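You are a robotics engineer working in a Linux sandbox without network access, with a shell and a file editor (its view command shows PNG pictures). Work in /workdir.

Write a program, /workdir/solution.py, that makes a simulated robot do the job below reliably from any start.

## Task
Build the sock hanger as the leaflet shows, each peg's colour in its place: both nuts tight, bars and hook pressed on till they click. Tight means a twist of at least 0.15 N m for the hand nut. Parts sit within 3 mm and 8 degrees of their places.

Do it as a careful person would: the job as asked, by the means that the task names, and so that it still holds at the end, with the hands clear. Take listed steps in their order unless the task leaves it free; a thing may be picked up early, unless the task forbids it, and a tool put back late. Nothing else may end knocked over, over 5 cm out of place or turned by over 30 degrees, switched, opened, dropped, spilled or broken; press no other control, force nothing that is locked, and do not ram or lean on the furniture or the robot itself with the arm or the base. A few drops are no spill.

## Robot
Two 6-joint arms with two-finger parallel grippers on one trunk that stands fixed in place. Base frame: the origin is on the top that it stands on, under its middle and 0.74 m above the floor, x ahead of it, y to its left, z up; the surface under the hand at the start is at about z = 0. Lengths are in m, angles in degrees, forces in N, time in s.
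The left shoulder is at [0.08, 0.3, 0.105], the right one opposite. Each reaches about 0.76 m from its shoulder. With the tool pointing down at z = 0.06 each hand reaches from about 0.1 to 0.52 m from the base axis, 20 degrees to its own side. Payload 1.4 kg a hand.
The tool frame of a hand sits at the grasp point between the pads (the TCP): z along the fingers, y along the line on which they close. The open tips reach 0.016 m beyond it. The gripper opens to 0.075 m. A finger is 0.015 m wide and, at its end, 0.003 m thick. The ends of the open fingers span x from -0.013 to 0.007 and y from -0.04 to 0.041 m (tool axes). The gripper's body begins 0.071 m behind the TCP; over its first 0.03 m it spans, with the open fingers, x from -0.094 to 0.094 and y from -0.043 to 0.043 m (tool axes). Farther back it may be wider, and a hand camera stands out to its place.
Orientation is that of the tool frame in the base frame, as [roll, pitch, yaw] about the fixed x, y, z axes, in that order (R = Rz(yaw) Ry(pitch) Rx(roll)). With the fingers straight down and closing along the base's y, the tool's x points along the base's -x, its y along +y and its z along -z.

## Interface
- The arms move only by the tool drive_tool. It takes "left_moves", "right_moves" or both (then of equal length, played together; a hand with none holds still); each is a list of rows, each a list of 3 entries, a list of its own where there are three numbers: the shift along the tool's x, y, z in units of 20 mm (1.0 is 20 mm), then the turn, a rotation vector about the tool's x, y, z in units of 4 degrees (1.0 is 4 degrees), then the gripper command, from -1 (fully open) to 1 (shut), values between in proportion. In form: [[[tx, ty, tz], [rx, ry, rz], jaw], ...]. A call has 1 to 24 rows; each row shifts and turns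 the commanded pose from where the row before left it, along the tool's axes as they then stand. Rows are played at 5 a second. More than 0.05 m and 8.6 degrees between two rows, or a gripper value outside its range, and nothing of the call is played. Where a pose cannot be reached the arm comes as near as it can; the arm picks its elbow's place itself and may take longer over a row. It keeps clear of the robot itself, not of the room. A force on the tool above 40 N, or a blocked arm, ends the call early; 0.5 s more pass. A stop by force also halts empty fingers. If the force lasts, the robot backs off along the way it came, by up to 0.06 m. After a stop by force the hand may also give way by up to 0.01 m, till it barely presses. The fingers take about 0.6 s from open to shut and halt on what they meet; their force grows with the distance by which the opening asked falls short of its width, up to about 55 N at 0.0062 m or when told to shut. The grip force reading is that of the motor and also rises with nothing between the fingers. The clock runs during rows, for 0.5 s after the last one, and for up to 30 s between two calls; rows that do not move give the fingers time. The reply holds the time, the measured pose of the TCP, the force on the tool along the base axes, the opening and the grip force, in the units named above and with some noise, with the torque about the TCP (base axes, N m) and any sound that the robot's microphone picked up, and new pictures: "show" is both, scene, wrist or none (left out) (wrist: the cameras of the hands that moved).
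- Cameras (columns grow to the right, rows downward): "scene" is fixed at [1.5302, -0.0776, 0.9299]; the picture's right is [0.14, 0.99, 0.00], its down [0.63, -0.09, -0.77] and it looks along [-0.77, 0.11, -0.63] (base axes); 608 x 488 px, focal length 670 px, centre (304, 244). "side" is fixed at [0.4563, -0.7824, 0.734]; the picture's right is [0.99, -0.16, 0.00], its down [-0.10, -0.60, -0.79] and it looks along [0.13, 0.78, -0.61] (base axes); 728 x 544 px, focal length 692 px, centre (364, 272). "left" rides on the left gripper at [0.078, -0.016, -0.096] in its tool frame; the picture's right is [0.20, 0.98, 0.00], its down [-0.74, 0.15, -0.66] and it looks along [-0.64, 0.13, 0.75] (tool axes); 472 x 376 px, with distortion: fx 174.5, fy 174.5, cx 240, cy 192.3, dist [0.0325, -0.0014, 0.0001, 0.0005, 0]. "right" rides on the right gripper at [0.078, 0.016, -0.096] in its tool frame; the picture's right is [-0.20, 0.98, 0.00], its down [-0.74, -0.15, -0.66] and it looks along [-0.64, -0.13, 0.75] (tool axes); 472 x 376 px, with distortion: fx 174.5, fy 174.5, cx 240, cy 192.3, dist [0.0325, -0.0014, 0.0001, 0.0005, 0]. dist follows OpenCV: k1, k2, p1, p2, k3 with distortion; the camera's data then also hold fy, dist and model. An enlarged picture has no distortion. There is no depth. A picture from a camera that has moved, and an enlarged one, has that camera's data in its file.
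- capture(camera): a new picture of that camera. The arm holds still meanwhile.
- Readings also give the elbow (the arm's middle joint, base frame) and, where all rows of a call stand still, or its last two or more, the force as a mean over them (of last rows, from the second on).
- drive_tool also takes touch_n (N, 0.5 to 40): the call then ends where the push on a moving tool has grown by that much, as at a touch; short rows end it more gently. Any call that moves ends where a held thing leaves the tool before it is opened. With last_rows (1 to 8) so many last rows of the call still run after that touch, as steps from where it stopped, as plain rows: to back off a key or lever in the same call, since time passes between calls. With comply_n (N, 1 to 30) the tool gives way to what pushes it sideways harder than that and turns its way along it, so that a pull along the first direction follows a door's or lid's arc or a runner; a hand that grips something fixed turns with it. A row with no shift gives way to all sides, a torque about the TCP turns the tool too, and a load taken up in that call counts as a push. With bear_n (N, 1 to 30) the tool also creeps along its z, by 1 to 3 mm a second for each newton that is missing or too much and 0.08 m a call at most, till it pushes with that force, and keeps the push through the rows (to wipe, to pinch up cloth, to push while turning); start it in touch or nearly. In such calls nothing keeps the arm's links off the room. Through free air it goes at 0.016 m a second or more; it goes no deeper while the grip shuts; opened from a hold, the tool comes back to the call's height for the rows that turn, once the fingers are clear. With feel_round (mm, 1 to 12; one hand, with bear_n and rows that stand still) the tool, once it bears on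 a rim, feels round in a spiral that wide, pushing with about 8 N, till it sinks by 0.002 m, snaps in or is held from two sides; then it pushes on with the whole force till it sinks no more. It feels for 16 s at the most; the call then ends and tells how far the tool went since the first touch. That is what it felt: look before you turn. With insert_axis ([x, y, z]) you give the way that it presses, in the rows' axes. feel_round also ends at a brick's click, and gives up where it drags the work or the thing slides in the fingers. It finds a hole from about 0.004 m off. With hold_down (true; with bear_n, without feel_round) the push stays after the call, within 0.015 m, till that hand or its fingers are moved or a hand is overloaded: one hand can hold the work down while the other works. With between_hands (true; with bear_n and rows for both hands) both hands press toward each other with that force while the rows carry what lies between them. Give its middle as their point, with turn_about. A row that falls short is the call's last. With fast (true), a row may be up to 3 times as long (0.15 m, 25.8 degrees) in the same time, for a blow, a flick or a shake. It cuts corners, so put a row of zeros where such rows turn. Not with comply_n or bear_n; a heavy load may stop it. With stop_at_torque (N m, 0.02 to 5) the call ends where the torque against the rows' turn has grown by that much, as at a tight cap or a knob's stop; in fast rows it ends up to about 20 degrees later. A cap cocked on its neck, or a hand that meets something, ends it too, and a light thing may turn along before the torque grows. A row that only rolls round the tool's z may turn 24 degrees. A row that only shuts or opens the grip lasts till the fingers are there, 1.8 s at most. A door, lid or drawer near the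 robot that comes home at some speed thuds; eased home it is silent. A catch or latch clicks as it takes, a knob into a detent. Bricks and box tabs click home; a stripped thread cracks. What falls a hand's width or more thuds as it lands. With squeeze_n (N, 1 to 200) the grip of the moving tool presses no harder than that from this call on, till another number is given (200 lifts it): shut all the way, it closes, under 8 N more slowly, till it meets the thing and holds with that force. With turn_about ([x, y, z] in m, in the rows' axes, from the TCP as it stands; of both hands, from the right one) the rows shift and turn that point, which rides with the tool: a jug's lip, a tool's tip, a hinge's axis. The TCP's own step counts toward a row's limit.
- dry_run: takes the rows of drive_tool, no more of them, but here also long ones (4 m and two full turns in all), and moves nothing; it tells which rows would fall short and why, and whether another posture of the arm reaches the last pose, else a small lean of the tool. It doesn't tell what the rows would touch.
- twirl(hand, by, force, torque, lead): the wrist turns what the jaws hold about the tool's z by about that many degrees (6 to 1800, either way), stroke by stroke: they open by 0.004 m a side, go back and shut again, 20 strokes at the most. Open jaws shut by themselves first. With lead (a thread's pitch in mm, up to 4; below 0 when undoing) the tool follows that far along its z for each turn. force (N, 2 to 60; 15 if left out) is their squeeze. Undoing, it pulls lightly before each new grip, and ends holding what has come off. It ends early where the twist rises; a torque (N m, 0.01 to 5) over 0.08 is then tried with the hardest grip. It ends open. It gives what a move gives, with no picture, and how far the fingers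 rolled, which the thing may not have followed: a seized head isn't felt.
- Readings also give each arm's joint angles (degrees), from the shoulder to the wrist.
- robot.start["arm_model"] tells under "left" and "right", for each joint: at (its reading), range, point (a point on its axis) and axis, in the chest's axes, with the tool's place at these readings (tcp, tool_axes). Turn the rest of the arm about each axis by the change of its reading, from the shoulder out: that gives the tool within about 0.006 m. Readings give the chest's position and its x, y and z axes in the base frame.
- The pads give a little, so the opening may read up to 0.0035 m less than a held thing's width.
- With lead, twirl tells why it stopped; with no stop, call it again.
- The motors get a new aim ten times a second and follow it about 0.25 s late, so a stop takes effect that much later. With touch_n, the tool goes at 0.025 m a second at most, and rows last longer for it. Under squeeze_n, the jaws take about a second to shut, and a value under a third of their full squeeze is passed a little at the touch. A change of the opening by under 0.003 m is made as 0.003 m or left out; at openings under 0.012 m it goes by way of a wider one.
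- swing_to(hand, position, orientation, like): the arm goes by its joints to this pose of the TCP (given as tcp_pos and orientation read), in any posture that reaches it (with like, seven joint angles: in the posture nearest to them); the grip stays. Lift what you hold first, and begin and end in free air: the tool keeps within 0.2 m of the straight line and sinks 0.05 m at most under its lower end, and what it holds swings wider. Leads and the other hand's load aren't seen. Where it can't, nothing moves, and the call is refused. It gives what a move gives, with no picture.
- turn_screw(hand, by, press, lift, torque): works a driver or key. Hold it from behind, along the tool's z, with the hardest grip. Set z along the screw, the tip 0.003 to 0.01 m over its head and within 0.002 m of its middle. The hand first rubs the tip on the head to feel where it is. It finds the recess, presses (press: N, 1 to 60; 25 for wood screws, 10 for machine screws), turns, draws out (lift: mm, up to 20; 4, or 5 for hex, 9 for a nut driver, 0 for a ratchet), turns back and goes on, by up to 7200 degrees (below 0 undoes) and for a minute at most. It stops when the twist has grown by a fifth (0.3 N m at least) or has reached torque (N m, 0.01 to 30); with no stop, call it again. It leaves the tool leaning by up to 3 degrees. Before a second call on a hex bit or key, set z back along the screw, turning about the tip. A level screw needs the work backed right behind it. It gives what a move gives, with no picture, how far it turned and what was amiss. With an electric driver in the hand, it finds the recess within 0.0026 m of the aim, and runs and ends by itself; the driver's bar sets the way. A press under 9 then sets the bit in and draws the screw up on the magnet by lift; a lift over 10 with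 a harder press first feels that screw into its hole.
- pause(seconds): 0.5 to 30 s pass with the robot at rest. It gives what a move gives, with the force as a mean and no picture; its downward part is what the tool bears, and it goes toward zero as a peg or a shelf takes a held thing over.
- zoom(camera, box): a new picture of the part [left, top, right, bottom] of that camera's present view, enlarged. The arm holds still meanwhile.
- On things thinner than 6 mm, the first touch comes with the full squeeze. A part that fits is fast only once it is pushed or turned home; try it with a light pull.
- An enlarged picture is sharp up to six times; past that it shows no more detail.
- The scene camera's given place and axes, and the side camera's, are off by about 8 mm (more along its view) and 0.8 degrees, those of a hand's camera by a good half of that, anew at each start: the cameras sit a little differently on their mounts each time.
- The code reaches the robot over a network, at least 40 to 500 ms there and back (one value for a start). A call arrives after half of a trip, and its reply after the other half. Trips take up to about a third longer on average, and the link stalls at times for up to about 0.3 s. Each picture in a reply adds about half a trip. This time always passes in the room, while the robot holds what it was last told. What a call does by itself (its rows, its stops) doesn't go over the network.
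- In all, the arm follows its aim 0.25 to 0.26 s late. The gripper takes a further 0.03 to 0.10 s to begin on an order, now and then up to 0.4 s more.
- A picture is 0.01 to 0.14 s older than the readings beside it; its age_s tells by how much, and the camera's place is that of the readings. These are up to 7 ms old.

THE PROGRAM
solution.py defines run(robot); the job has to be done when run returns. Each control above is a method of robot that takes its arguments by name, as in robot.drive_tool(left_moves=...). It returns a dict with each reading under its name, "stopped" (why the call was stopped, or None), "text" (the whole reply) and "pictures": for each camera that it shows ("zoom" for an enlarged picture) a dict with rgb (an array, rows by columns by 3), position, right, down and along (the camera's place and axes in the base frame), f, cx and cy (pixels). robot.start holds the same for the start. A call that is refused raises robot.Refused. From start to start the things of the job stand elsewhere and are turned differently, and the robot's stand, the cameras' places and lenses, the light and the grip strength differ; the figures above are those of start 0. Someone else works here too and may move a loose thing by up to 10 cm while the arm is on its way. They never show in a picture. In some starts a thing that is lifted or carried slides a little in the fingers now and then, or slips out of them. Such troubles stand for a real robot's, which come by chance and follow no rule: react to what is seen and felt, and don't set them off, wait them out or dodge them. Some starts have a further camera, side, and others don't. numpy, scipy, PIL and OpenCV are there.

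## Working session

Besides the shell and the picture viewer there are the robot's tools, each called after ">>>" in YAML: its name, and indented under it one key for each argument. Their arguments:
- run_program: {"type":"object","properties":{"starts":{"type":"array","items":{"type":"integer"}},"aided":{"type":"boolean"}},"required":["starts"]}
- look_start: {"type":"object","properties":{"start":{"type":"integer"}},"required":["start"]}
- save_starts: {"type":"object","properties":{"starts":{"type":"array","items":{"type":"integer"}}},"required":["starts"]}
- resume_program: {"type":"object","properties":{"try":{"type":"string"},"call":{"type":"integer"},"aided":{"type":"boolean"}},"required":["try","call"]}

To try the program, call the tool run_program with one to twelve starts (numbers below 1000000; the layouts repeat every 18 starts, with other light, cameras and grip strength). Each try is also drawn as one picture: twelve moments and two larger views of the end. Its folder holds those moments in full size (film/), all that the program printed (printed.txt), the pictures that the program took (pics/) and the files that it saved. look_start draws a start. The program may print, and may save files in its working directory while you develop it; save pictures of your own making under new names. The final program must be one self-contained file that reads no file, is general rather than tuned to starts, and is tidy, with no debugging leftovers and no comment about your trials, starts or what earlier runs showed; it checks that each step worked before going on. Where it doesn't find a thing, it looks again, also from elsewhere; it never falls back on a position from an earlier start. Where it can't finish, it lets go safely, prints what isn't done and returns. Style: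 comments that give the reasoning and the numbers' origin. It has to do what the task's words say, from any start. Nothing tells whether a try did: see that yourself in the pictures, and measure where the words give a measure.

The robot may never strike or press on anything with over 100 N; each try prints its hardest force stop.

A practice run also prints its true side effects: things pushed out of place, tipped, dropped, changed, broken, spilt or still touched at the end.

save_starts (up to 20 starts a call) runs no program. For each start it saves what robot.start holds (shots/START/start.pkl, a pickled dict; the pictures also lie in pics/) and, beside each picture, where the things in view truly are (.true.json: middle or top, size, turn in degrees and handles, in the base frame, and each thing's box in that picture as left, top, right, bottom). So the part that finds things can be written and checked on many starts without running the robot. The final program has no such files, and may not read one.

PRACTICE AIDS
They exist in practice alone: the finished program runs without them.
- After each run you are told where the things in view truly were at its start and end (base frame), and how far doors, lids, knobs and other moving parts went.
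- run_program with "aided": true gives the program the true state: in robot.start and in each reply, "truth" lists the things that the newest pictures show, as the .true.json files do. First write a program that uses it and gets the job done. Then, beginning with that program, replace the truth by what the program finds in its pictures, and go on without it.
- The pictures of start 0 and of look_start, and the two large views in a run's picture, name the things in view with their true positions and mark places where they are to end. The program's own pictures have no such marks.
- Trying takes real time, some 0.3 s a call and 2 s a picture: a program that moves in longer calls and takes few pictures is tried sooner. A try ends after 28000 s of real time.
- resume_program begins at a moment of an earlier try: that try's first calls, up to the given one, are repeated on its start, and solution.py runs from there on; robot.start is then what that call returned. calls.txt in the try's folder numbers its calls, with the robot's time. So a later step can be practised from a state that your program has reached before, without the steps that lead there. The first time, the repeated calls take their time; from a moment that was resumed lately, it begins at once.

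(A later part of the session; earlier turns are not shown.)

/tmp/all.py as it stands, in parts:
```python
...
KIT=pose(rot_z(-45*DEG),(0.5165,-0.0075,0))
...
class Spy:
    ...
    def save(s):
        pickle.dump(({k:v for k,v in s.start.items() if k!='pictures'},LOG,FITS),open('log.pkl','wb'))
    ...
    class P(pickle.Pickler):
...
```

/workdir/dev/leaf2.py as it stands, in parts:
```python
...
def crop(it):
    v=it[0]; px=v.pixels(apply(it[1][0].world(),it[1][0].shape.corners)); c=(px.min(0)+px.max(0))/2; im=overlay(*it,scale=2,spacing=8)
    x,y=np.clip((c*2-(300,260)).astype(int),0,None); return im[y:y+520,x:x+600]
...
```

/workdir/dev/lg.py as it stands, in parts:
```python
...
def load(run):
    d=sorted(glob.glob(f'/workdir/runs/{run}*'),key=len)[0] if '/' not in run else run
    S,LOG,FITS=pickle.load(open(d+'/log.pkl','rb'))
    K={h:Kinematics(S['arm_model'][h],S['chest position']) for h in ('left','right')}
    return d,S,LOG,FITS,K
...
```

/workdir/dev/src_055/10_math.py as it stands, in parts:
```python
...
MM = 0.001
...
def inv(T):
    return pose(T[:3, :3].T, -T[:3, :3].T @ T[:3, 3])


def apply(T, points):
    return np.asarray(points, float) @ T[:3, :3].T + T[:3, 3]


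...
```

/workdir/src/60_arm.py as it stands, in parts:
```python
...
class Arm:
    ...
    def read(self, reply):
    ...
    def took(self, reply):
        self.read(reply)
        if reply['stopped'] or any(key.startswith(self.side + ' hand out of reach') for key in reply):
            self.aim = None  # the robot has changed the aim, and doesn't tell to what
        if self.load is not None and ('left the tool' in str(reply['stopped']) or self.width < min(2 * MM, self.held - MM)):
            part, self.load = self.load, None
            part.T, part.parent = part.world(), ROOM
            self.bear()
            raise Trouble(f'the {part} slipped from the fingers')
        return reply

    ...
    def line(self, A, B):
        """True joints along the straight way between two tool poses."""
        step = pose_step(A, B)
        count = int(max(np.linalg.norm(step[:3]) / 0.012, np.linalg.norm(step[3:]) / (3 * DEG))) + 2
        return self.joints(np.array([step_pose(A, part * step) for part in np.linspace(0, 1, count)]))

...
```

```bash
cd /workdir && cat src/50_things.py | cut -c1-200 | sed -n 1,140p; cat dev/e29.py
```

```text
# ---------------------------------------------------------------- the things and the hand

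# All sizes are in mm, measured on enlarged pictures. In the frames of the tray (the mat with
# its wooden holders) and of the spine, x runs along the spine, from the racks to the rails.
SPINE_TOP, MAT_TOP, RACK_TOP, RAIL_TOP = 88, 8, 76, 20
TENONS, STUD, SPINE_EYE, BAR_EYE, BEAM = (80, 135), 38, 170.1, 81.8, 14
TENON_HEIGHT, STUD_HEIGHT, PLATE, COLUMN_TOP, POST_TOP = 10, 24, 7, 46, 59
PEG_LENGTH, PEG_HEAD, NUT_HEIGHT = 58, 15, 22
RACK_ROWS, RACK_PITCH = (-228, -272), 46
COLOURS = ('blue', 'yellow', 'red')  # the pegs go by these names


def eye(x, y, z, wall, paint):
    return [box(x, (y[0], y[0] + wall), z, paint, 0.7), box(x, (y[1] - wall, y[1]), z, paint, 0.7),
            box((x[0], x[0] + wall), y, z, paint, 0.7), box((x[1] - wall, x[1]), y, z, paint, 0.7)]


def hole(x, z, radius):
    return rod((x, 0, z - 0.1), (x, 0, z + 0.02), radius, 'hole', lines='outline')


def tray_shape():
    solids = [box(about(0, 740), about(0, 255), (-3, MAT_TOP), 'mat', 3.5),
              box((-600, 470), (-450, 190), (-5, 0), 'table', lines='none')]
    for side in (-1, 1):
        block = about(side * 107.5, 16.2)
        solids += [box(block, about(0, 40.2), (MAT_TOP, SPINE_TOP - BEAM), 'wood', 0.5),
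                   box(block, (10.35, 20.1), (71, 84), 'wood', 0.5), box(block, (-20.1, -10.35), (71, 84), 'wood', 0.5),
                   box((211.7, 358), about(side * 45, 10.6), (MAT_TOP, RAIL_TOP), 'wood', 0.5)]
        solids += [box(about(x, 20), (side * 118, side * 109.8), (MAT_TOP, 74), 'wood', 0.5) for x in RACK_ROWS]
    return Shape(solids + [box(about(x, 20.2), about(0, 236), (68, RACK_TOP), 'wood', 0.5) for x in RACK_ROWS])


def spine_shape():
    solids = [box(about(0, 323), about(0, 20.6), (-BEAM, 0), 'white', 1.9)]
    for side in (-1, 1):
        solids += eye(about(side * SPINE_EYE, 19.4), about(0, 25.4), (-BEAM, 0), 3.7, 'white')
        x = side * STUD
        solids += [rod((x, 0, 0), (x, 0, 22.2), 2.9, 'brass'), rod((x, 0, 22.2), (x, 0, STUD_HEIGHT), 2.9, 'brass', 2)]
        for x in side * np.array(TENONS):
            solids += [box(about(x, 8), about(0, 8), (-1, 8), 'white', lines='outline'),
                       taper(about(x, 8), about(0, 8), 8, about(x, 6.3), about(0, 6.3), TENON_HEIGHT, 'white')]
    return Shape(solids)


def bar_shape():
    solids = [box(about(0, 12.9), about(0, 140), (0, BEAM), 'teal', 1.6),
              box(about(0, 17), about(0, 16.3), (0, BEAM), 'teal', 0.7)]
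    for side in (-1, 1):
        solids += eye(about(0, 19.7), about(side * BAR_EYE, 25.7), (0, BEAM), 4, 'teal')
    return Shape(solids)


def peg_shape(paint):
    widths = [(17.3, 0), (17.3, 16.7), (11.4, 34.8), (13.15, 42.2), (7.65, PEG_LENGTH)]
    return Shape([box(about(0, 13.7), about(0, 23.6), (0, PEG_HEAD), paint, 1.8)] +
                 [taper(about(0, 10.3), about(0, w0), -z0, about(0, 10.3), about(0, w1), -z1, paint)
                  for (w0, z0), (w1, z1) in zip(widths, widths[1:])])


def nut_shape():
    return Shape([rod((0, 0, 0), (0, 0, 7), 7.1, 'steel'), rod((0, 0, 7), (0, 0, 21), 11, 'orange', sides=24),
                  rod((0, 0, 21), (0, 0, NUT_HEIGHT), 11, 'orange', 10.2, sides=24), hole(0, NUT_HEIGHT, 3)])


def post_shape():
    return Shape([box(about(0, 100), about(0, 22.2), (0, PLATE), 'grey', 0.5),
                  rod((0, 0, PLATE), (0, 0, COLUMN_TOP), 7.5, 'grey'), rod((0, 0, COLUMN_TOP), (0, 0, 57.5), 5, 'grey'),
                  rod((0, 0, 57.5), (0, 0, POST_TOP), 5, 'grey', 4.1), hole(-STUD, PLATE, 3.4), hole(STUD, PLATE, 3.4)])


def hook_shape():
    bend = [(19.2 * math.cos(a), 0, 58.4 + 19.2 * math.sin(a)) for a in np.linspace(239.5, -21, 11) * DEG]
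    wire = [(0, 0, 20.5), (0, 0, 33.2)] + bend
    return Shape([rod((0, 0, 0), (0, 0, 20.5), 11, 'white')] +
                 [rod(a, b, 4, 'white', sides=12, lines='outline') for a, b in zip(wire, wire[1:])])


# The leaflet's frame lies under the middle of its front edge, with y to the reader.
LEAFLET_WIDTH, LEAFLET_SLOPE, LEAFLET_DEPTH, BOARD = 423, 301, 191, 3
LEAFLET_BOARD = pose(rot_x(30 * DEG), (0, 0, 4 * MM))


def leaflet_shape():
    board = box(about(0, LEAFLET_WIDTH), (-BOARD, 0), (0, LEAFLET_SLOPE), 'paper')
    return Shape([Solid(*np.split(apply(LEAFLET_BOARD, board.corners), 2), 'paper', lines='outline'),
                  box(about(0, 420), (-LEAFLET_DEPTH, -3), (0, 4), 'paper', lines='outline'),
                  *(taper(about(x, 3), (-182, -4), 4, about(x, 3), about(-117, 3), 196, 'paper', 'none') for x in (-130, 130))])


SHAPES = {'tray': tray_shape(), 'spine': spine_shape(), 'bar': bar_shape(), 'nut': nut_shape(),
          'post': post_shape(), 'hook': hook_shape(), 'leaflet': leaflet_shape(),
          **{paint: peg_shape(paint) for paint in COLOURS}}
SKINS = {name: shape.skin(0.03 if name == 'leaflet' else 0.008) for name, shape in SHAPES.items() if name != 'tray'}

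# Sections of a finger along the tool's z: z, both ends in x, inner and outer face from the pad.
FINGER = [(13, -5.2, 6, 0.1, 2.1), (11, -7.3, 6.4, 0.2, 2.4), (-3, -19.8, 6.4, 0.4, 4.6),
          (-17, -32.5, 6.6, 1.2, 7.7), (-31, -44.5, 6.5, 2, 13.9), (-45, -61.6, 7, 3.3, 19.6),
          (-58, -95, 5, 4, 28), (-69, -95, 5, 4, 28)]
TIP, FULL_OPENING = 16, 75 * MM  # the tips touch things a little beyond where they are seen to end


def finger_shape(side):
    rings = [np.array(oblong((x0, x1), (side * y0, side * y1), z)) * MM for z, x0, x1, y0, y1 in FINGER]
    return Shape([Solid(a, b, 'black', lines='outline' if b[0, 2] > -50 * MM else 'none')
                  for a, b in zip(rings, rings[1:])])


def palm_shape(mount):
    """The gripper's body, and the camera on its stalk: a 20 mm cube just behind the lens."""
    cube = box(about(0, 21), about(0, 21), about(-15.5, 21), 'black').corners
    return Shape([box((-95, 7), about(0, 90), (-88, -67), 'black', lines='none'),
                  rod((-44, 0, -88), (-44, 0, -195), 28.2, 'black', lines='outline'),
                  rod((-20, 0, -116), apply(mount, cube.mean(0)) / MM, 6, 'clear', sides=4, lines='none'),
                  Solid(*np.split(apply(mount, cube), 2), 'clear', lines='none')])


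FINGER_SHAPES = {side: finger_shape(side) for side in (-1, 1)}
FINGER_SKINS = {side: np.r_[FINGER_SHAPES[side].skin(11 * MM),
                            np.array([(x, side * y, TIP) for x in (-5, 6) for y in (0, 3)]) * MM] for side in (-1, 1)}

# The arm's three links and its foot as round bars, and the post between the arms.
LINK_RADIUS = 0.046
LINK_SHAPES = [Shape([rod((0, 0, -30), (0, 0, length / MM + 30), LINK_RADIUS / MM, 'white', sides=8, lines='none')])
               for length in (UPPER_ARM, FOREARM, WRIST)]
FOOT_SHAPE = Shape([rod((0, 0, -105), (0, 0, 0), 42, 'black', sides=8, lines='none'),
                    box(about(0, 69.4), about(0, 199), (-105.2, -104.5), 'black', lines='outline'),
                    box(about(0, 76), about(0, 204), (-105, -35), 'clear', lines='none')])
TRUNK_SHAPE = Shape([rod((0, 0, z0), (0, 0, z1), r0, 'black', r1, sides=12, lines='none')
                     for z0, z1, r0, r1 in ((0, 50, 51, 51), (50, 115, 46, 27), (115, 900, 22, 22))])
# full run with deliberate drops, to exercise the recovery
def main(rb):
    c=Job(rb); rb.cell=c
    rng=np.random.default_rng(int(abs(sum(rb.start['right_tcp_pos'])*1e5))+SEED); state={'jaw':None,'done':set()}
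    P={'bar':.3,'post':.4,'nut':.3,'hook':.7,'blue':.4,'yellow':.4,'red':.4}
    _attach=Handling.attach; _play=Arm.play; _bring=Handling.bring; _tighten=Job.tighten
    def attach(self,arm,part,hold):
        _attach(self,arm,part,hold)
        if id(part) not in state['done'] and rng.random()<P.get(part.name,0):
            state[id(part)]=(arm.hand.T[:3,3].copy(),rng.uniform(*((.05,.13) if part.name in COLOURS else (.025,.1))))
        state['done'].add(id(part))
    class R:
        Refused=rb.Refused
        def __init__(s,k,jaw): s.k,s.jaw=k,jaw
        def swing_to(s,**kw): return rb.swing_to(**kw)
        def drive_tool(s,**kw):
            for key in kw:
                if key.endswith('_moves'):
                    for row in kw[key][-2:]: row[2]=s.jaw
            return rb.drive_tool(**kw)
    def play(self,aims,**o):
        p=self.load; doom=state.get(id(p)); aims=list(aims)
        if doom and len(aims)>1:
            d=np.linalg.norm((self.base()@self.kin.tool(np.array([q+self.bend(q) for q in aims])))[:,:3,3]-doom[0],axis=1)
            if d.max()>doom[1]:
                k=int(np.argmax(d>doom[1])); del state[id(p)]; jaw=1-2*(self.held+.012)/FULL_OPENING
                self.robot=R(k,jaw)
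                try: _play(self,aims[:k+2],**o)
                finally: self.robot=rb
                self.jaw=jaw; self.load=None; p.T,p.parent=p.world(),ROOM; self.bear()
                say('DROP',p.name,round(doom[1]*1e3),(pose_step(c.tray.T,p.T)[:3]*1e3).round())
                raise Trouble(f'the {p.name} was let fall')
        return _play(self,aims,**o)
    def bring(self,parts,ends):
        try: return _bring(self,parts,ends)
        except Trouble as t:
            say('LOST',t)
            if parts[0].name not in COLOURS: raise
    def tighten(self,nut):
        if real: return _tighten(self,nut)
        self.fast.add(nut)
    real=rng.random()<.5
    Handling.attach,Arm.play,Handling.bring,Job.tighten=attach,play,bring,tighten
    N='ready read parked staged loose bars post nut1 nut2 blue yellow red over back hook end'.split()
    if type(rb.r).__name__=='Mock':
        c=known_survey(rb); c.colours=COLOURS; left,right=c.arms; N=N[2:]
        left.slide(shift(z=0.04) @ left.hand.T); right.slide(shift(0, -0.01, 0.03) @ right.hand.T); c.rest(right)
    for n in N:
        try: stages(c,n,n)
        except Trouble as t:
            say('GAVE UP',n,t)
            if n in('ready','read','parked','loose'): raise
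    say('summary',[l.split('] ')[1][:40] for l in LINES if 'DROP' in l or 'LOST' in l or 'GAVE' in l])
SEED=0
run=guarded(main,1)
```

```bash
cd /workdir && cat src/70_cell.py | cut -c1-210
```

```text
# ---------------------------------------------------------------- the workplace

def cube(middle, half):
    return np.asarray(middle) + np.array(list(np.ndindex(2, 2, 2))) * 2 * np.asarray(half) - half


def spaced(path, step):
    """The same path of joints in even steps."""
    done = np.r_[0, np.cumsum(np.linalg.norm(np.diff(path, axis=0) * (1, 1, 1, 0.6, 0.6, 0.4), axis=1) + 1e-9)]
    marks = np.linspace(0, done[-1], int(done[-1] / step) + 3)
    return np.transpose([np.interp(marks, done, column) for column in path.T])


def relaxed(path, faults):
    """Bends a path, like a taut string, away from where it has faults (Gauss-Newton)."""
    for turn in range(26):
        path = spaced(path, max(5 - 0.17 * turn, 2.2 - 0.02 * turn) * DEG)
        trials = path[1:-1, None] + 0.002 * np.eye(7, 6, -1)
        miss = faults(trials.reshape(-1, 6)).reshape(len(trials), 7, -1) + 4 * MM
        if turn > 15 and miss.max() < 2.5 * MM:
            break
        weight = (miss[:, :1] > 0) / np.sqrt(1 + np.sum(miss[:, :1] > 0, 2, keepdims=True))
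        rates = (miss[:, 1:] - miss[:, :1]) / 0.002 * weight
        bend = np.diff(np.eye(len(path)), 2, axis=0)
        tension = 0.002 * np.kron(bend.T @ bend + 0.01 * np.eye(len(path)), np.eye(6))[6:-6, 6:-6]
        pull = (rates @ (miss[:, :1] * weight).transpose(0, 2, 1)).ravel() + 0.002 * (bend.T @ bend @ path)[1:-1].ravel()
        step = np.linalg.solve(block_diag(*(rates @ rates.transpose(0, 2, 1))) + tension + 0.001 * np.eye(len(pull)), pull)
        path[1:-1] -= np.clip(step, -5 * DEG, 5 * DEG).reshape(-1, 6)
    return path


class Cell:
    """All that is known of the workplace, with the means to look at it and to move in it."""

    # Postures in which an arm is well out of the other one's way.
    HOME = {'left': np.array([-6, -25, 75, 76, 0, 0]) * DEG, 'right': np.array([-45, 20, 55, 80, 0, 0]) * DEG}

    def __init__(self, robot):
        self.robot, pictures = robot, robot.start['pictures']
        self.arms = [Arm(robot, side) for side in ('left', 'right')]
        self.fixed = [Camera(name, pictures[name], Frame(camera_pose(pictures[name]), spread((8, 8, 14), 0.8)))
                      for name in ('scene', 'side') if name in pictures]
        self.stand = [Frame(np.eye(4), shape=TRUNK_SHAPE, name='trunk')] + [arm.foot for arm in self.arms]
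        self.things, self.random = [], np.random.default_rng(0)
        self.missed = []  # things that are being looked for, and may yet be where they were

    def add(self, name, T, parent=ROOM):
        self.things.append(Frame(T, None, parent, SHAPES[name], name))
        return self.things[-1]

    def other(self, arm):
        return self.arms[arm is self.arms[0]]

    def kit(self):
        return [thing for thing in self.things if thing.name != 'leaflet']

    def scene(self):
        return self.things + self.stand + [body for arm in self.arms for body in arm.bodies()]

    # --- looking

    def snap(self, camera, points=None):
        """An enlarged picture of the region that holds these points (the whole view if left out)."""
        arm = next((arm for arm in self.arms if arm.camera is camera), None)
        if arm and crook(arm.q) < 40 * DEG:
            self.robot.pause(seconds=0.8)  # an outstretched arm quivers after a move
        box = [0, 0, *map(int, camera.size)] if points is None else camera.box_round(points)
        picture = self.robot.zoom(camera=camera.name, box=box)['pictures']['zoom']
        if arm:
            q = arm.kin.joints(camera_pose(picture) @ inv(arm.told_mount))
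            arm.set_joints(q if np.all(np.abs(q - arm.q) < 2 * DEG) else arm.q)
        return View(picture, camera.frame)

    def refit_tray(self):
        """The tray slides a little under side loads, and more if something catches on it."""
        region = apply(self.tray.T, cube((0, 0, 0.06), (0.3, 0.12, 0.06)))
        views = [self.snap(camera, region) for camera in self.fixed]
        for doubt, tries in ((4, 1), (15, 4), (40, 6)):
            self.tray.cov = standing(doubt, doubt / 4)
            fit = Fit(views, self.kit(), self.scene(), [self.tray]).solve(tries)
            say('tray', pose_step(fit.priors[0], self.tray.T) * MMD)
            if fit.agrees():
                return
            fit.undo()

    def fit(self, shots, free, bodies, attempts=4):
        """Takes pictures (each shot is a camera and a region), and fits the `free` frames to them, and with
        these the cameras and hands concerned. If the views don't bear that out, it waits till all is still
        and tries harder with new ones, then looks whether the tray has slid, then doubts the hands."""
        views = [self.snap(*shot) for shot in shots]
        eyes = [view.eye for view in views]
        arms = {arm: arm.cov for arm in self.arms if any(arm.hand in frame.chain() for frame in eyes + bodies)}
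        free = [arm.hand for arm in arms] + [camera.frame for camera in self.fixed if camera.frame in eyes] + free
        unsure = any(np.trace(arm.hand.cov[:3, :3]) > (8 * MM) ** 2 for arm in arms)
        for attempt in range(attempts if arms else 2):
            if attempt == 1:
                self.robot.pause(seconds=1.5)
                views = [self.snap(*shot) for shot in shots]
            if attempt == 2:
                self.refit_tray()
            if attempt == 3:
                views = views + [self.snap(arm.camera) for arm in arms if arm.camera.frame in eyes]
                for arm in arms:
                    arm.trust(arm.cov + arm.first_cov)
            fit = Fit(views, bodies, self.scene(), free).solve(5 if attempt or unsure else 1)
            if fit.agrees():
                return fit
            fit.undo()
        for arm, cov in arms.items():
            arm.trust(cov)
        return fit

    def keep(self, fit, body=None, least=0.4):
        """Undoes a fit that is not borne out or doesn't show the body. Else the hands and the fixed cameras
        are calibrated by it, though not beyond some tenths of a millimetre, as the shapes have their faults."""
        if not (fit.agrees() and fit.shows(body, least)):
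            fit.undo()
            return False
        for arm in self.arms:
            if arm.hand in fit.free:
                info = np.linalg.inv(fit.cov_of(arm.hand) + spread(0.25, 0.1)) + 0.02 * np.linalg.inv(arm.hand.cov)
                arm.learn_place(fit.priors[fit.free.index(arm.hand)], np.linalg.inv(info))
        for camera in self.fixed:
            if camera.frame in fit.free:
                camera.frame.cov = fit.cov_of(camera.frame) + spread((0.3, 0.3, 1), 0.02)
        return True

    def find_mount(self, arm):
        """The fingers, open and nearly shut, show where the camera truly sits on the hand."""
        tip = cube((-0.02, 0, -0.012), (0.032, 0.014, 0.034))
        for opening in (FULL_OPENING, 0.02):
            arm.set_jaws(opening)
            tips = np.concatenate([apply(finger.world(), tip) for finger in arm.fingers])
            fit = Fit([self.snap(arm.camera, tips)], arm.fingers, self.scene(), [arm.camera.frame]).solve()
            if fit.support()[0] < 0.4:
                fit.undo()
                return False
            arm.camera.frame.cov = fit.cov + spread(0.4, 0.1)
        return True

    # --- moving

    def gaps(self, arm, joints, opening, ignore=(), load=None, reach=0.03):
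        """The gap from each point of an arm and its load to all else, for a batch of true joints."""
        tools, links = arm.layout(joints)
        skin = arm.skin(opening)
        if load is not None:
            skin = np.r_[skin, apply(load.T, SKINS[load.name])]
        points = skin @ tools[:, :3, :3].transpose(0, 2, 1) + tools[:, None, :3, 3]
        shoulder, upper = links[:, :1], unit(links[:, 3:4] - links[:, :1])
        along = np.clip(np.sum((points - shoulder) * upper, 2, keepdims=True), 0, UPPER_ARM)
        own = np.linalg.norm(points - shoulder - along * upper, axis=2) - LINK_RADIUS - 8 * MM
        of_skin = np.minimum(np.minimum(points[..., 2], own), reach)
        of_links = np.full(links.shape[:2], reach + LINK_RADIUS)
        low, high = points.min(1), points.max(1)
        for body in self.scene() + self.missed:
            if body in ignore or body is arm.load or body in arm.bodies():
                continue
            T = body.world()
            corners = apply(T, cube(body.shape.middle, (body.shape.high - body.shape.low) / 2))
            near = np.nonzero(np.all((high > corners.min(0) - reach) & (low < corners.max(0) + reach), 1))[0]
            if len(near):
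                of_skin[near] = np.minimum(of_skin[near], body.shape.gap(apply(inv(T), points[near]), reach))
            if body is not arm.foot and corners[:, 2].max() > 0.135:
                of_links = np.minimum(of_links, body.shape.gap(apply(inv(T), links), reach + LINK_RADIUS))
        if load is not None and load.shape.radius > 0.15:  # it moves with the arm, so it may come 1 cm nearer to it
            T = tools @ load.T
            to_load = load.shape.gap((links - T[:, None, :3, 3]) @ T[:, :3, :3], reach + LINK_RADIUS)
            of_links = np.minimum(of_links, to_load + 0.01)
        return np.c_[of_skin, of_links - LINK_RADIUS]

    def route(self, arm, goal, opening, room, lean=math.pi):
        """A path of true joints that keeps `room` from things (near its ends, what these have)
        and leans the hand by no more than `lean`; None if none is found."""
        start = arm.joints()
        ends = np.array([start, goal])
        had, tips = self.gaps(arm, ends, opening, load=arm.load, reach=room), arm.kin.tool(ends)
        least, play = np.minimum(had.min(0) - MM, 4 * MM), min(4 * DEG, *arm.kin.margin(ends))

        def faults(joints):
            """By how much each demand is missed, in metres or, for angles, as an arc of 0.2 m."""
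            tools = arm.kin.tool(joints)
            away = np.linalg.norm(tools[:, None, :3, 3] - tips[:, :3, 3], axis=2)
            need = np.minimum(room, (had.min(1) - 4 * MM + 0.12 * away).min(1))
            leaning = np.arccos(np.clip((tools[:, :3, :3] @ tips[0, 2, :3])[:, 2], -1, 1))
            return np.c_[np.maximum(need[:, None], least) - self.gaps(arm, joints, opening, load=arm.load, reach=room + 6 * MM),
                         0.2 * (leaning - lean), 0.2 * (play - 2 * DEG - arm.kin.margin(joints))]

        # Drawing the shoulder back raises the hand from any posture. Plain arches come first, then bent
        # ones, which may miss the demands by a little more each time.
        arches = [np.array([start, start - back, goal - back, goal]) for back in np.outer((0, 6, 12, 22), np.eye(6)[1] * DEG)]
        for k, arch in enumerate(arches + arches[::-1]):
            path = spaced(arch if k < len(arches) else relaxed(arch, faults), 1.5 * DEG)
            allowed = max(MM, (k - 3) * max(1.2 * MM, 0.13 * had.min()))
            if all(faults(path[i::5]).max() < allowed for i in range(min(5, len(path)))):
                return path
        return None

    def draw_back(self, arm):
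        """Draws a load out from under things, level and toward the wrist, if that way is free."""
        T = shift(*-0.06 * unit((arm.hand.T[:3, 2] + 0.3 * (arm.hand.T[:3, 3] - arm.kin.base)) * (1, 1, 0))) @ arm.hand.T
        path = arm.line(arm.hand.T, T)
        if arm.load is None or arm.kin.margin(path).min() <= 0 or self.gaps(arm, path[1:], arm.width, load=arm.load).min() <= MM:
            return False
        arm.slide(T, 0.4)
        return True

    def travel(self, arm, T, opening=None, pace=1.0, room=0.018, lean=math.pi):
        """Goes round things to a tool pose or a posture. The room allows for an arm that cuts corners."""
        goal = arm.joints(T) if np.ndim(T) == 2 else T
        if arm.kin.margin(goal) < -3 * DEG:
            raise Trouble(f'out of the {arm.side} arm\'s reach')
        for attempt in range(4):
            path = self.route(arm, goal, max(arm.width, opening or 0), room, lean)
            if path is not None:
                break
            if attempt == 3 or not self.draw_back(arm):
                raise Trouble(f'no free way for the {arm.side} arm')
        if opening is not None:
            arm.jaw = 1 - 2 * opening / FULL_OPENING
        ahead = path
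        for _ in range(3):
            stopped = arm.follow(ahead, pace)['stopped']
            if not stopped:
                return
            # A laden arm can trail so far that it counts as blocked. If it meets no force, it goes on more slowly.
            at, pace = np.abs(path - arm.joints()).max(1).argmin(), 0.6 * pace
            if 'blocked' not in stopped or np.linalg.norm(arm.force) > 8:
                break
            ahead = np.r_[[arm.joints()], path[at:]]
        if arm.load is not None:  # it goes back the way it came, as there may be nothing under it here
            arm.follow(np.r_[[arm.joints()], path[at::-1]], pace)
        raise Trouble(f'the {arm.side} arm was stopped: {stopped}')

    def rest(self, arm):
        if np.abs(arm.joints() - self.HOME[arm.side]).max() > 3 * DEG:
            self.travel(arm, self.HOME[arm.side])
```

```bash
cd /workdir && for d in runs/03[5-9]_* runs/04*_* runs/05[0-4]_*; do [ -f $d/trace.txt ] || continue; n=$(grep -c DROP $d/trace.txt); [ $n -gt 0 ] && continue; s=$(grep -E 'TROUBLE.*slipped' $d/trace.txt | sed 's/ TROUBLE the//; s/slipped from the fingers//' | tr '\n' ' '); [ -n "$s" ] && echo "$(basename $d): $s"; done; ls -d runs/03[5-9]_* runs/04*_* runs/05[0-4]_* | wc -l; grep -n "UNKNOWN" src/*.py; grep -n "slipped" src/*.py; cat dev/lg.py | head -30
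```

```text
038_start3: [858 1203s] red  
039_start1: [42 79s] leaflet  
041_start1: [642 643s] bar  
041_start16: [138 192s] bar  
041_start4: [41 72s] leaflet  [750 1171s] blue  
044_start1: [42 80s] leaflet  [130 216s] bar  [1009 1560s] red  
045_start0: [1041 1293s] yellow  
049_start482345: [705 1063s] blue  [829 1195s] yellow  
049_start500: [136 245s] bar  
054_start37: [953 1542s] yellow  
134
src/75_finding.py:124:UNKNOWN_SHAPE = Shape([box(about(0, 740), about(0, 255), (0, SPINE_TOP + STUD_HEIGHT), 'clear', lines='none')])
src/75_finding.py:451:        self.stand.append(Frame(np.eye(4), None, self.tray, UNKNOWN_SHAPE))
src/60_arm.py:232:            raise Trouble(f'the {part} slipped from the fingers')
src/75_finding.py:502:        """Finds a part that has slipped or been moved, which may be in one of the seats (a base and a pose
exec(open('/workdir/dev/sim.py').read())
def load(run):
    d=sorted(glob.glob(f'/workdir/runs/{run}*'),key=len)[0] if '/' not in run else run
    S,LOG,FITS=pickle.load(open(d+'/log.pkl','rb'))
    K={h:Kinematics(S['arm_model'][h],S['chest position']) for h in ('left','right')}
    return d,S,LOG,FITS,K
def rd(r,h): return pose(Rotation.from_euler('xyz',r[h+'_orientation'],degrees=True).as_matrix(),r[h+'_tcp_pos'])
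def picfiles(d,LOG):
    """call number -> zoom file"""
    fs=sorted(glob.glob(d+'/pics/*_zoom.png'),key=lambda f:int(os.path.basename(f).split('_')[0])); ns=[e[0] for e in LOG if e[1]=='zoom']
    return dict(zip(ns,fs[len(fs)-len(ns):]))
ALL=dict(SHAPES,trunk=TRUNK_SHAPE,foot=FOOT_SHAPE)
def fitscene(F):
    out=[];nf=nl=0
    for name,T,shown,free in F['bodies']:
        if name=='finger': sh=FINGER_SHAPES[(-1,1)[nf%2]]; nf+=1
        elif name=='link': sh=LINK_SHAPES[nl%3]; nl+=1
        elif name=='palm': sh=palm_shape(pose(pos=(.078,0,-.096)))
        else: sh=ALL[name]
        b=Frame(T,None,None,sh,name); b.shown=shown; out.append(b)
    return out
def fitviews(d,LOG,F):
    pf=picfiles(d,LOG); return [View(loadpic(pf[call]),Frame(E)) for call,pic,E in F['views'] if call in pf]
def showfit(d,LOG,F,scale=1,only=None):
    S=fitscene(F); return [overlay(v,[b for b in S if (b.shown if only is None else b.name in only)],S,scale,5) for v in fitviews(d,LOG,F)]
def moves(LOG,K,h,lo=0,hi=1e9):
    prev=None
    for n,name,kw,r,note in LOG:
        if name=='zoom' or h+'_tcp_pos' not in r: continue
        T=rd(r,h); q=K[h].joints(T)
```

```bash
cd /workdir && grep -n "def \|^class " src/60_arm.py src/75_finding.py | cut -c1-150; sed -n '/    def survey/,/^$/p' src/75_finding.py; sed -n '/    def refind/,/^$/p' src/75_finding.py
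```

```text
src/60_arm.py:5:class Trouble(Exception):
src/60_arm.py:8:    def report(self):
src/60_arm.py:12:class Camera:
src/60_arm.py:13:    def __init__(self, name, picture, frame):
src/60_arm.py:18:    def box_round(self, points):
src/60_arm.py:27:class Arm:
src/60_arm.py:45:    def __init__(self, robot, side):
src/60_arm.py:75:    def bodies(self):
src/60_arm.py:80:    def bear(self, force=(0, 0, 0), point=(0, 0, 0)):
src/60_arm.py:84:    def outer_torques(self, q):
src/60_arm.py:88:    def strength(self, q, point):
src/60_arm.py:94:    def torques(self, q):
src/60_arm.py:101:    def bend(self, q, way=0):
src/60_arm.py:106:    def base(self):
src/60_arm.py:109:    def joints(self, tools=None):
src/60_arm.py:113:    def reading_for(self, true, way=0):
src/60_arm.py:116:    def error_rates(self):
src/60_arm.py:124:    def set_joints(self, q):
src/60_arm.py:136:    def place(self):
src/60_arm.py:143:    def learn_place(self, before, cov):
src/60_arm.py:154:    def trust(self, cov):
src/60_arm.py:158:    def tool_reading(self, reply):
src/60_arm.py:162:    def read(self, reply):
src/60_arm.py:173:    def skin(self, opening):
src/60_arm.py:176:    def layout(self, joints):
src/60_arm.py:185:    def raised(self, T, height):
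src/60_arm.py:190:    def hover(self, T, back=8 * MM):
src/60_arm.py:194:    def aim_for(self, q, way=0):
src/60_arm.py:199:    def learn_lag(self, before, way):
src/60_arm.py:208:    def swing(self, aim):
src/60_arm.py:216:    def regain_aim(self):
src/60_arm.py:224:    def took(self, reply):
src/60_arm.py:235:    def nudge(self, T, free=True):
src/60_arm.py:250:    def settle(self, T, within=1.5 * MM, tries=6):
src/60_arm.py:258:    def play(self, aims, **options):
src/60_arm.py:282:    def follow(self, path, pace=1.0, free=True, **options):
src/60_arm.py:309:    def line(self, A, B):
src/60_arm.py:315:    def slide(self, T, pace=0.6, **options):
src/60_arm.py:321:    def set_jaws(self, opening, squeeze=None):
src/75_finding.py:5:def paint_distance(features, paint):
src/75_finding.py:16:class Clues:
src/75_finding.py:19:    def __init__(self, view, known=()):
src/75_finding.py:30:    def explain(self, bodies):
src/75_finding.py:34:    def seek(self, paint):
src/75_finding.py:53:    def rate(self, points):
src/75_finding.py:62:def merits(clues, Ts, points, weights=1.0):
src/75_finding.py:71:def likeness(clues, Ts, name):
src/75_finding.py:78:def apart(places, merit, distance, most):
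src/75_finding.py:87:def core_points(shape, count=120):
src/75_finding.py:94:def patch(x, y, counts):
src/75_finding.py:102:def bar_marks():
src/75_finding.py:136:def spine_doubt(part=None):
src/75_finding.py:143:class Finder(Cell):
src/75_finding.py:144:    def named(self, name, parent):
src/75_finding.py:149:    def sight(self, camera, part):
src/75_finding.py:155:    def look(self, arm, region, free=(), witness=None, cameras=1, pressed=False, attempts=4):
src/75_finding.py:164:    def lookout(self, arm, point, earlier=()):
src/75_finding.py:186:    def standing_places(self, clues, face, size, counts, most):
src/75_finding.py:202:    def find_tray(self, camera):
src/75_finding.py:216:    def find_leaflet(self, cameras, least, guesses=()):
src/75_finding.py:235:    def look_across(self):
src/75_finding.py:242:    def pin_to_robot(self):
src/75_finding.py:259:    def read_colours(self, camera):
src/75_finding.py:274:    def relief(self):
src/75_finding.py:282:    def guesses(self, name, clues, area, rests):
src/75_finding.py:287:        def dropped(Ts, layer):
src/75_finding.py:293:        def drawn(seed, count):
src/75_finding.py:318:    def proof(self, part, clues):
src/75_finding.py:323:    def likeliest(self, name, clues, near=np.zeros(3), reach=math.inf, enough=0.85, seats=()):
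src/75_finding.py:352:    def hole_merit(self, bar, view):
src/75_finding.py:366:    def tell_roll(self, bar, views):
src/75_finding.py:378:    def locate(self, name, clues, least, **limits):
src/75_finding.py:388:    def keepsake(self, view):
src/75_finding.py:394:    def fixed_clues(self, regions, free=()):
src/75_finding.py:403:    def hand_clues(self, arms, point, size, earlier=()):
src/75_finding.py:419:    def place_cameras(self):
src/75_finding.py:430:    def stand_aside(self, arm):
src/75_finding.py:438:    def survey(self):
src/75_finding.py:471:    def seek(self, part, seats):
src/75_finding.py:490:    def strays(self, things, region):
src/75_finding.py:501:    def refind(self, part, seats):
    def survey(self):
        """Finds everything, and calibrates the hand cameras and the left arm on the way."""
        left, right = self.arms
        for posture in (left.joints(shift(z=0.04) @ left.hand.T), self.HOME['left'], None):
            if self.place_cameras():
                break
            if posture is None:
                raise Trouble('the tray is not to be seen')
            self.travel(left, posture)
        seen = self.find_leaflet(self.fixed, 0.75)
        self.pin_to_robot()

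    def refind(self, part, seats):
        """Finds a part that has slipped or been moved, which may be in one of the seats (a base and a pose
        on it each), and then any loose neighbour that is no longer where it was."""
        self.things.remove(part)
        self.refit_tray()
        loose = [thing for thing in self.things if thing.parent is self.tray and thing is not self.spine]
        strays = self.strays(loose, cube(part.world()[:3, 3] * (1, 1, 0.4), (0.16, 0.16, 0.05)))
        self.things = [thing for thing in self.things if thing not in strays]
        self.missed = [thing for thing in [part] + strays if thing.parent is not ROOM]
        found = self.seek(part, seats)
        self.things.append(part)
        for thing in strays:
            self.seek(thing, [(thing.parent, thing.T)])
            self.things.append(thing)
        self.missed = []
        if not found:
            raise Trouble(f'the {part} is not to be found')
```

```bash
cd /workdir && sed -n 438,470p src/75_finding.py; sed -n 120,126p src/75_finding.py; sed -n '173,193p;224,256p;282,345p' src/60_arm.py; sed -n '/^def pointing/,/^$/p' src/*.py; sed -n '/^def poses/,/^$/p' src/*.py;  sed -n '/^def turns/,/^$/p' src/*.py; cat dev/sim.py | head -20
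```

```text
    def survey(self):
        """Finds everything, and calibrates the hand cameras and the left arm on the way."""
        left, right = self.arms
        for posture in (left.joints(shift(z=0.04) @ left.hand.T), self.HOME['left'], None):
            if self.place_cameras():
                break
            if posture is None:
                raise Trouble('the tray is not to be seen')
            self.travel(left, posture)
        seen = self.find_leaflet(self.fixed, 0.75)
        self.pin_to_robot()

        # Till the parts are found, the arms keep out of the whole space that they could fill.
        self.stand.append(Frame(np.eye(4), None, self.tray, UNKNOWN_SHAPE))
        self.stand_aside(left)
        if not seen and not self.find_leaflet(self.fixed, 0.75):
            if not self.find_leaflet(self.look_across(), 0.55):
                raise Trouble('the leaflet is not to be seen')
            self.travel(left, ASIDE['left'][0])
        self.stand_aside(right)

        # Parts in the holders show well from afar; the others are sought from ever more sides.
        clues = self.fixed_clues([apply(self.tray.T, cube((x, 0, 0.05), (0.2, 0.14, 0.05))) for x in (-0.2, 0.2)])
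        missing = [name for name in KIT_LIST if name not in SEATS or not self.locate(name, clues, 0.85, reach=0)]
        for least, spots in ((0.85, (-0.3, 0.05)), (0.85, (-0.33,)), (0.82, (-0.1, -0.3)), (0.78, (0.2, -0.33))):
            for x in spots if missing else ():
                clues += self.hand_clues([left], apply(self.tray.T, (x, 0, 0.04)), 0.13, clues)
            missing = [name for name in missing if not self.locate(name, clues, least)]
        self.stand.pop()
        if missing:
            raise Trouble('not found: ' + ', '.join(missing))
        self.spine = self.named('spine', self.tray)[0]

RESTS = np.array([np.eye(3), rot_x(math.pi), rot_x(90 * DEG), rot_x(-90 * DEG), rot_y(90 * DEG), rot_y(-90 * DEG)])
CELL = 3 * MM  # the grid over the tray and the table round it, on which loose parts are sought
CELLS = np.stack(np.meshgrid(np.arange(-0.5, 0.47, CELL), np.arange(-0.36, 0.19, CELL), [0.0], indexing='ij'), -1)[:, :, 0]
ON_MAT = np.all(np.abs(CELLS[..., :2]) < (0.37, 0.128), -1)
UNKNOWN_SHAPE = Shape([box(about(0, 740), about(0, 255), (0, SPINE_TOP + STUD_HEIGHT), 'clear', lines='none')])
# Postures with the hand off the tray and over the bare table, against which the black fingers show well.
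ASIDE = {'left': [np.array([swing, -20, 95, 72, 0, 0]) * DEG for swing in (60, 40)],
    def skin(self, opening):
        return np.concatenate([self.palm_skin] + [FINGER_SKINS[s] + (0, s * opening / 2, 0) for s in (-1, 1)])

    def layout(self, joints):
        """Tool poses, and points along the links, for a batch of true joints."""
        tools, points, _ = self.kin.chain(joints)
        parts = np.linspace(0, 1, 6)[:, None, None, None]
        along = points[:, 1:4] + parts * (points[:, 2:5] - points[:, 1:4])
        return self.base() @ tools, apply(self.base(), np.moveaxis(along, 0, 1).reshape(len(tools), -1, 3))

    # --- moving

    def raised(self, T, height):
        """A tool pose lifted by the shoulder alone. Unlike a straight lift, this is never out of reach."""
        out, base = unit((apply(T, -TCP_FROM_WRIST) - self.kin.base) * (1, 1, 0)), shift(*self.kin.base)
        return base @ pose(rot_exp(np.cross(out, UP) * height / (out @ (T[:3, 3] - self.kin.base)))) @ inv(base) @ T

    def hover(self, T, back=8 * MM):
        """Where the open fingers are clear of what they hold at T; a finger that is underneath has to be drawn out."""
        return T @ shift(z=-0.03) if abs(T[2, 1]) > 0.45 else self.raised(T @ shift(z=-back), 0.022)

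    def took(self, reply):
        self.read(reply)
        if reply['stopped'] or any(key.startswith(self.side + ' hand out of reach') for key in reply):
            self.aim = None  # the robot has changed the aim, and doesn't tell to what
        if self.load is not None and ('left the tool' in str(reply['stopped']) or self.width < min(2 * MM, self.held - MM)):
            part, self.load = self.load, None
            part.T, part.parent = part.world(), ROOM
            self.bear()
            raise Trouble(f'the {part} slipped from the fingers')
        return reply

    def nudge(self, T, free=True):
        """One step to a tool pose, each joint aimed past its mark by what friction holds back.
        A joint that is right already is aimed at its place, where friction keeps it."""
        true = self.joints(T)
        if self.kin.margin(true) < -6 * DEG:
            raise Trouble(f'out of the {self.side} arm\'s reach')
        before, step = self.q, self.reading_for(true) - self.q
        way = np.sign(step) * (np.abs(step) > 0.3 * self.SCATTER)
        try:
            reply = self.swing(self.aim_for(self.reading_for(true, way), way))
        except self.robot.Refused as refusal:
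            raise Trouble(f'the {self.side} arm would not move ({refusal})')
        self.learn_lag(before, way * free)
        return reply

    def settle(self, T, within=1.5 * MM, tries=6):
        """Nudges till the TCP is this close to a pose along each axis; every step scatters a little."""
        for _ in range(tries):
            turn = np.linalg.norm(pose_step(self.hand.T, T)[3:])
            if np.all(np.abs(T[:3, 3] - self.hand.T[:3, 3]) < within) and turn < 1.5 * DEG:
                break
            self.nudge(T)
    def follow(self, path, pace=1.0, free=True, **options):
        """Goes along a dense path of true joints, easing in and out; at pace 1, a row is 3/4 of the longest allowed.
        Only a `free` move, which touches nothing, shows how far the joints trail."""
        tools = self.kin.tool(path)
        steps = np.array([pose_step(a, b) for a, b in zip(tools, tools[1:])])
        cost = np.maximum(np.linalg.norm(steps[:, :3], axis=1) / 0.038, np.linalg.norm(steps[:, 3:], axis=1) / (6.5 * DEG))
        done = np.r_[0, np.cumsum(np.maximum(cost, np.abs(np.diff(path, axis=0)).max(1) / (9 * DEG)) + 1e-9)] / pace
        count = 2
        while True:
            speed = np.minimum(1, np.minimum(0.45 * np.arange(1, count + 1), 0.3 * np.arange(count, 0, -1)))
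            if speed.sum() >= done[-1]:
                break
            count += 1
        marks = np.cumsum(speed) / speed.sum() * done[-1]
        before, way, aims = self.q, np.zeros(6), []
        stuck = before
        for true in np.transpose([np.interp(marks, done, column) for column in path.T]):
            want = self.reading_for(true)
            way = np.where(np.abs(want - stuck) > 0.15 * DEG, np.sign(want - stuck), way)
            stuck = np.where(np.abs(want - stuck) > 0.15 * DEG, want, stuck)
            aims.append(np.clip(self.aim_for(self.reading_for(true, way), way), self.kin.low, self.kin.high))
        reply = self.play(aims, **options)
        self.slack = np.where(way, way, self.slack)
        self.place()
        self.learn_lag(before, way * free)
        return reply

    def line(self, A, B):
        """True joints along the straight way between two tool poses."""
        step = pose_step(A, B)
        count = int(max(np.linalg.norm(step[:3]) / 0.012, np.linalg.norm(step[3:]) / (3 * DEG))) + 2
        return self.joints(np.array([step_pose(A, part * step) for part in np.linspace(0, 1, count)]))

    def slide(self, T, pace=0.6, **options):
        path = self.line(self.hand.T, T)
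        if self.kin.margin(path).min() < -6 * DEG:
            raise Trouble(f'out of the {self.side} arm\'s reach')
        return self.follow(path, pace, **options)

    def set_jaws(self, opening, squeeze=None):
        self.jaw = float(np.clip(1 - 2 * opening / FULL_OPENING, -1, 1))
        self.regain_aim()
        return self.play([self.aim], **({'squeeze_n': squeeze} if squeeze else {}))
def pointing(heading, tilt, roll=0.0):
    """Tool axes for fingers that lean out of the vertical by `tilt`, toward `heading`."""
    return turns(2, heading) @ turns(1, np.pi - np.asarray(tilt)) @ turns(2, roll)

def poses(rot, pos):
    rot, pos = np.asarray(rot), np.asarray(pos, float)
    out = np.zeros(np.broadcast_shapes(rot.shape[:-2], pos.shape[:-1]) + (4, 4))
    out[..., :3, :3], out[..., :3, 3], out[..., 3, 3] = rot, pos, 1
    return out

def turns(axis, angles):
    """Rotation matrices about x, y or z (0, 1, 2) for an array of angles."""
    out = np.zeros(np.shape(angles) + (3, 3))
    i, j = (axis + 1) % 3, (axis + 2) % 3
    out[..., axis, axis] = 1
    out[..., i, i] = out[..., j, j] = np.cos(angles)
    out[..., j, i], out[..., i, j] = np.sin(angles), -np.sin(angles)
    return out

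"""Offline cell with the known layout, no robot."""
exec(open('/workdir/dev/env.py').read())
LEAF=pickle.load(open('/workdir/dev/leaflets.pkl','rb'))
ROW=[['blue','yellow','yellow','blue','blue'],['yellow','red','blue','yellow','red']]
def kp(u,v,z,heading,tilt,roll=0): return KIT@pose(pointing(heading*DEG,tilt*DEG,roll*DEG),np.array([u,v,z])*MM)
class R0:
    class Refused(Exception): pass
def cell(n):
    r=R0(); r.start=pickle.load(open(f'/workdir/shots/{n}/start.pkl','rb')); c=(globals().get("Job") or Handling)(r)
    c.tray=c.add('tray',KIT.copy()); c.spine=c.add('spine',at(0,0,88))
    for i in range(4): c.add('bar',at(222.7+41*i,0,20))
    for r in (0,1):
        for i in range(5): c.add(ROW[r][i],at(RACK_ROWS[r],46*(i-2),76))
    c.add('nut',at(30,100,8)); c.add('nut',at(-30,100,8)); c.add('post',at(-335.3,55,8,90)); c.add('hook',at(-335.2,-85,8))
    for t in c.things[1:]: t.T=inv(KIT)@t.T; t.parent=c.tray
    v=LEAF[n%18]; c.leaflet=c.add('leaflet',(v if isinstance(v,np.ndarray) else v[0]).copy())
    for a in c.arms: put(a,c.HOME[a.side])
    return c
def put(a,q,w=None):
    q=a.joints(q) if np.ndim(q)==2 else q
```

```bash
cd /workdir && python3 - <<'EOF'
from PIL import Image, ImageDraw
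import json, numpy as np, math, glob
c,s=math.cos(-math.pi/4),math.sin(-math.pi/4)
def W(u,v,z): return np.array([0.5165+(c*u-s*v)/1e3,-0.0075+(s*u+c*v)/1e3,z/1e3])
ims=[]
for d,cam in (('055_start71','scene'),('055_start69','scene'),('055_start58','scene'),('055_start59','side'),('055_start71','side'),('055_start58','side')):
    f=f'runs/{d}/pics/000_{cam}'; P=json.load(open(f+'.json')); im=Image.open(f+'.png').convert('RGB'); D=ImageDraw.Draw(im)
    def pr(p):
        q=p-np.array(P['position']); z=q@P['along']; return (P['cx']+P['f']*(q@P['right'])/z,P['cy']+P['f']*(q@P['down'])/z)
    for z,col in ((0,(255,0,0)),(130,(0,0,255))):
        pts=[pr(W(u,v,z)) for u,v in ((130,-350),(480,-350),(480,-600),(130,-600),(130,-350))]; D.line(pts,fill=col)
    pts=[pr(W(u,v,8)) for u,v in ((-370,-127),(370,-127),(370,127),(-370,127),(-370,-127))]; D.line(pts,fill=(0,255,0))
    ims.append(im.resize((608,int(im.size[1]*608/im.size[0]))))
M=Image.new('RGB',(608*3,488*2))
for i,im in enumerate(ims): M.paste(im,(i%3*608,i//3*488))
M.save('view/m91.png')
EOF
```

```text
(no output)
```

View /workdir/view/m91.png

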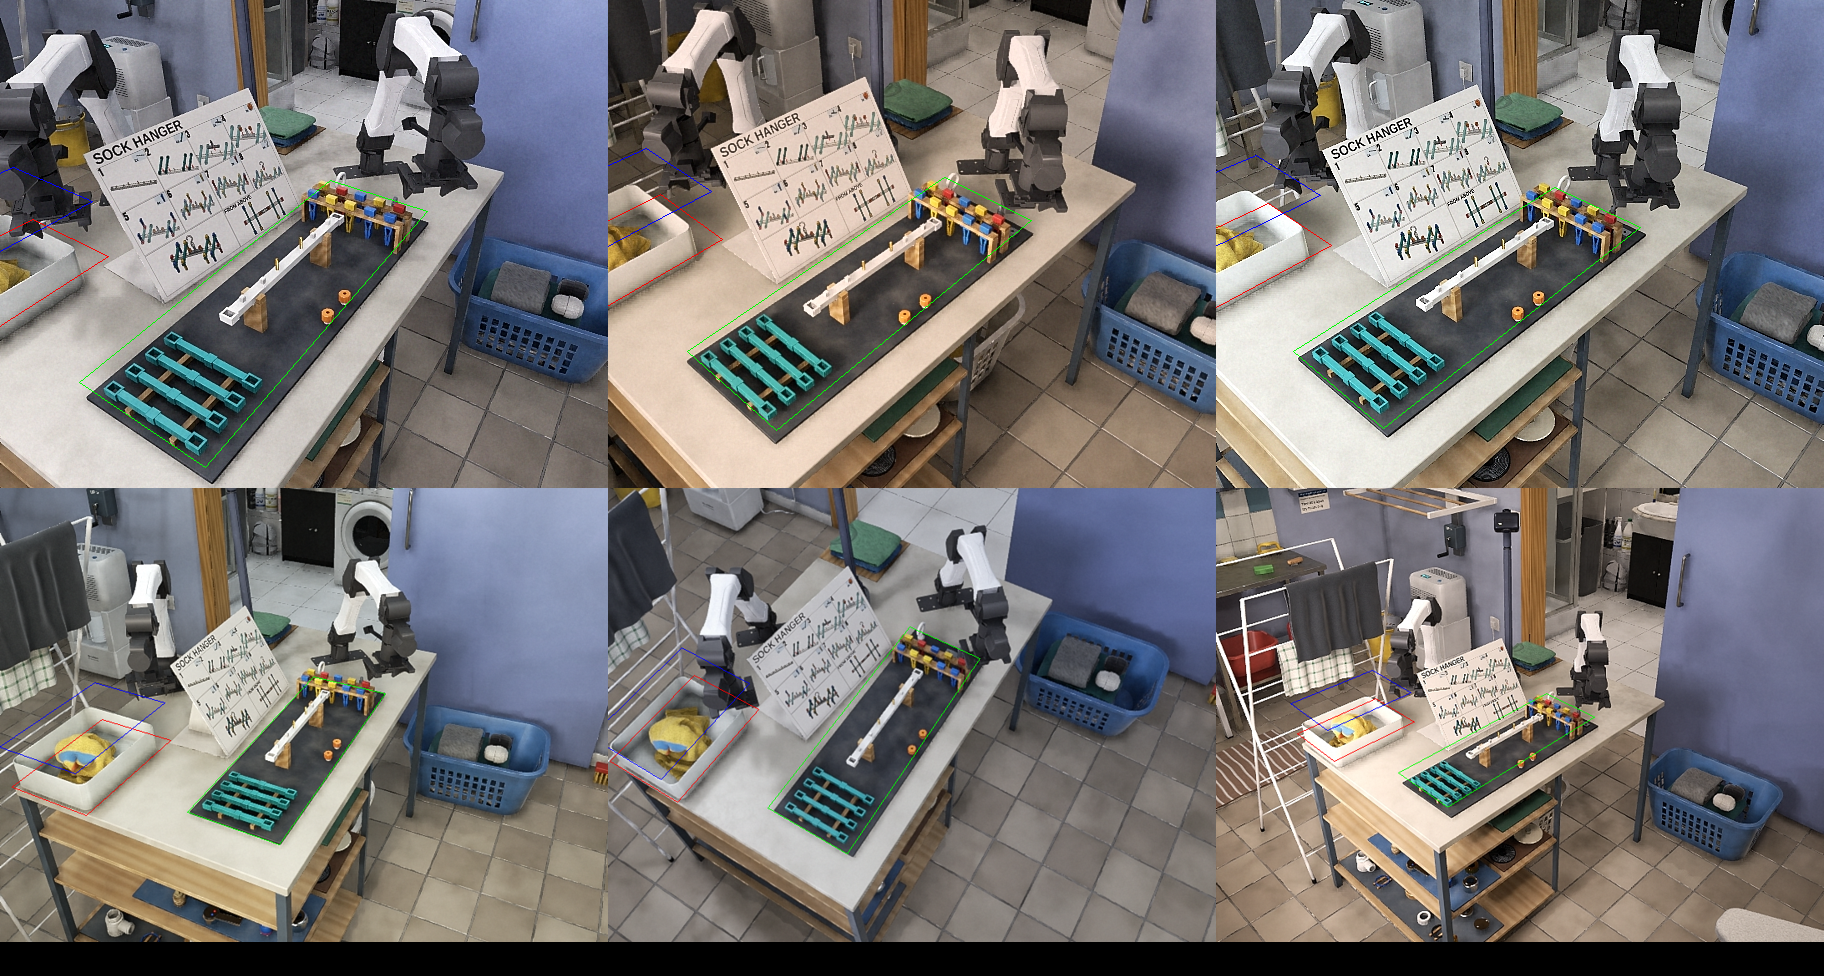

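```bash
cd /workdir && export OMP_NUM_THREADS=1 OPENBLAS_NUM_THREADS=1 && cat > /tmp/t.py <<'EOF'
exec(open('/workdir/dev/lg.py').read())
from PIL import Image, ImageDraw
import json
ims=[]
for run,cam in (('054_start37','side'),('054_start38','side'),('054_start42','side'),('054_start43','side'),('054_start44','side'),('054_start45','side'),('054_start48','side'),('054_start50','side'),('054_start19','scene')):
    d,S,LOG,FITS,K=load(run); f=f'{d}/pics/000_{cam}'; P=json.load(open(f+'.json'))
    E=[E for F in FITS[:60] for call,pic,E in F['views'] if np.allclose(pic['position'],P['position'],atol=1e-3)][-1]
    im=Image.open(f+'.png').convert('RGB'); k=3; im=im.resize((im.size[0]*k,im.size[1]*k),Image.BICUBIC); D=ImageDraw.Draw(im)
    def pr(u,v,z):
        q=apply(inv(E)@KIT,np.array([u,v,z])*MM); return (k*(P['cx']+P['f']*q[0]/q[2]),k*(P['cy']+P['f']*q[1]/q[2]))
    for z,col in ((0,(255,0,0)),(80,(0,0,255))):
        D.line([pr(u,v,z) for u,v in ((200,-350),(480,-350),(480,-580),(200,-580),(200,-350))],fill=col)
    c=pr(260,-400,40); ims.append(im.crop((int(c[0]-300),int(c[1]-240),int(c[0]+300),int(c[1]+240))))
M=Image.new('RGB',(1800,1440))
for i,im in enumerate(ims): M.paste(im,(i%3*600,i//3*480))
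M.save('view/m92.png')
EOF
python3 /tmp/t.py
```

```text
(no output)
```

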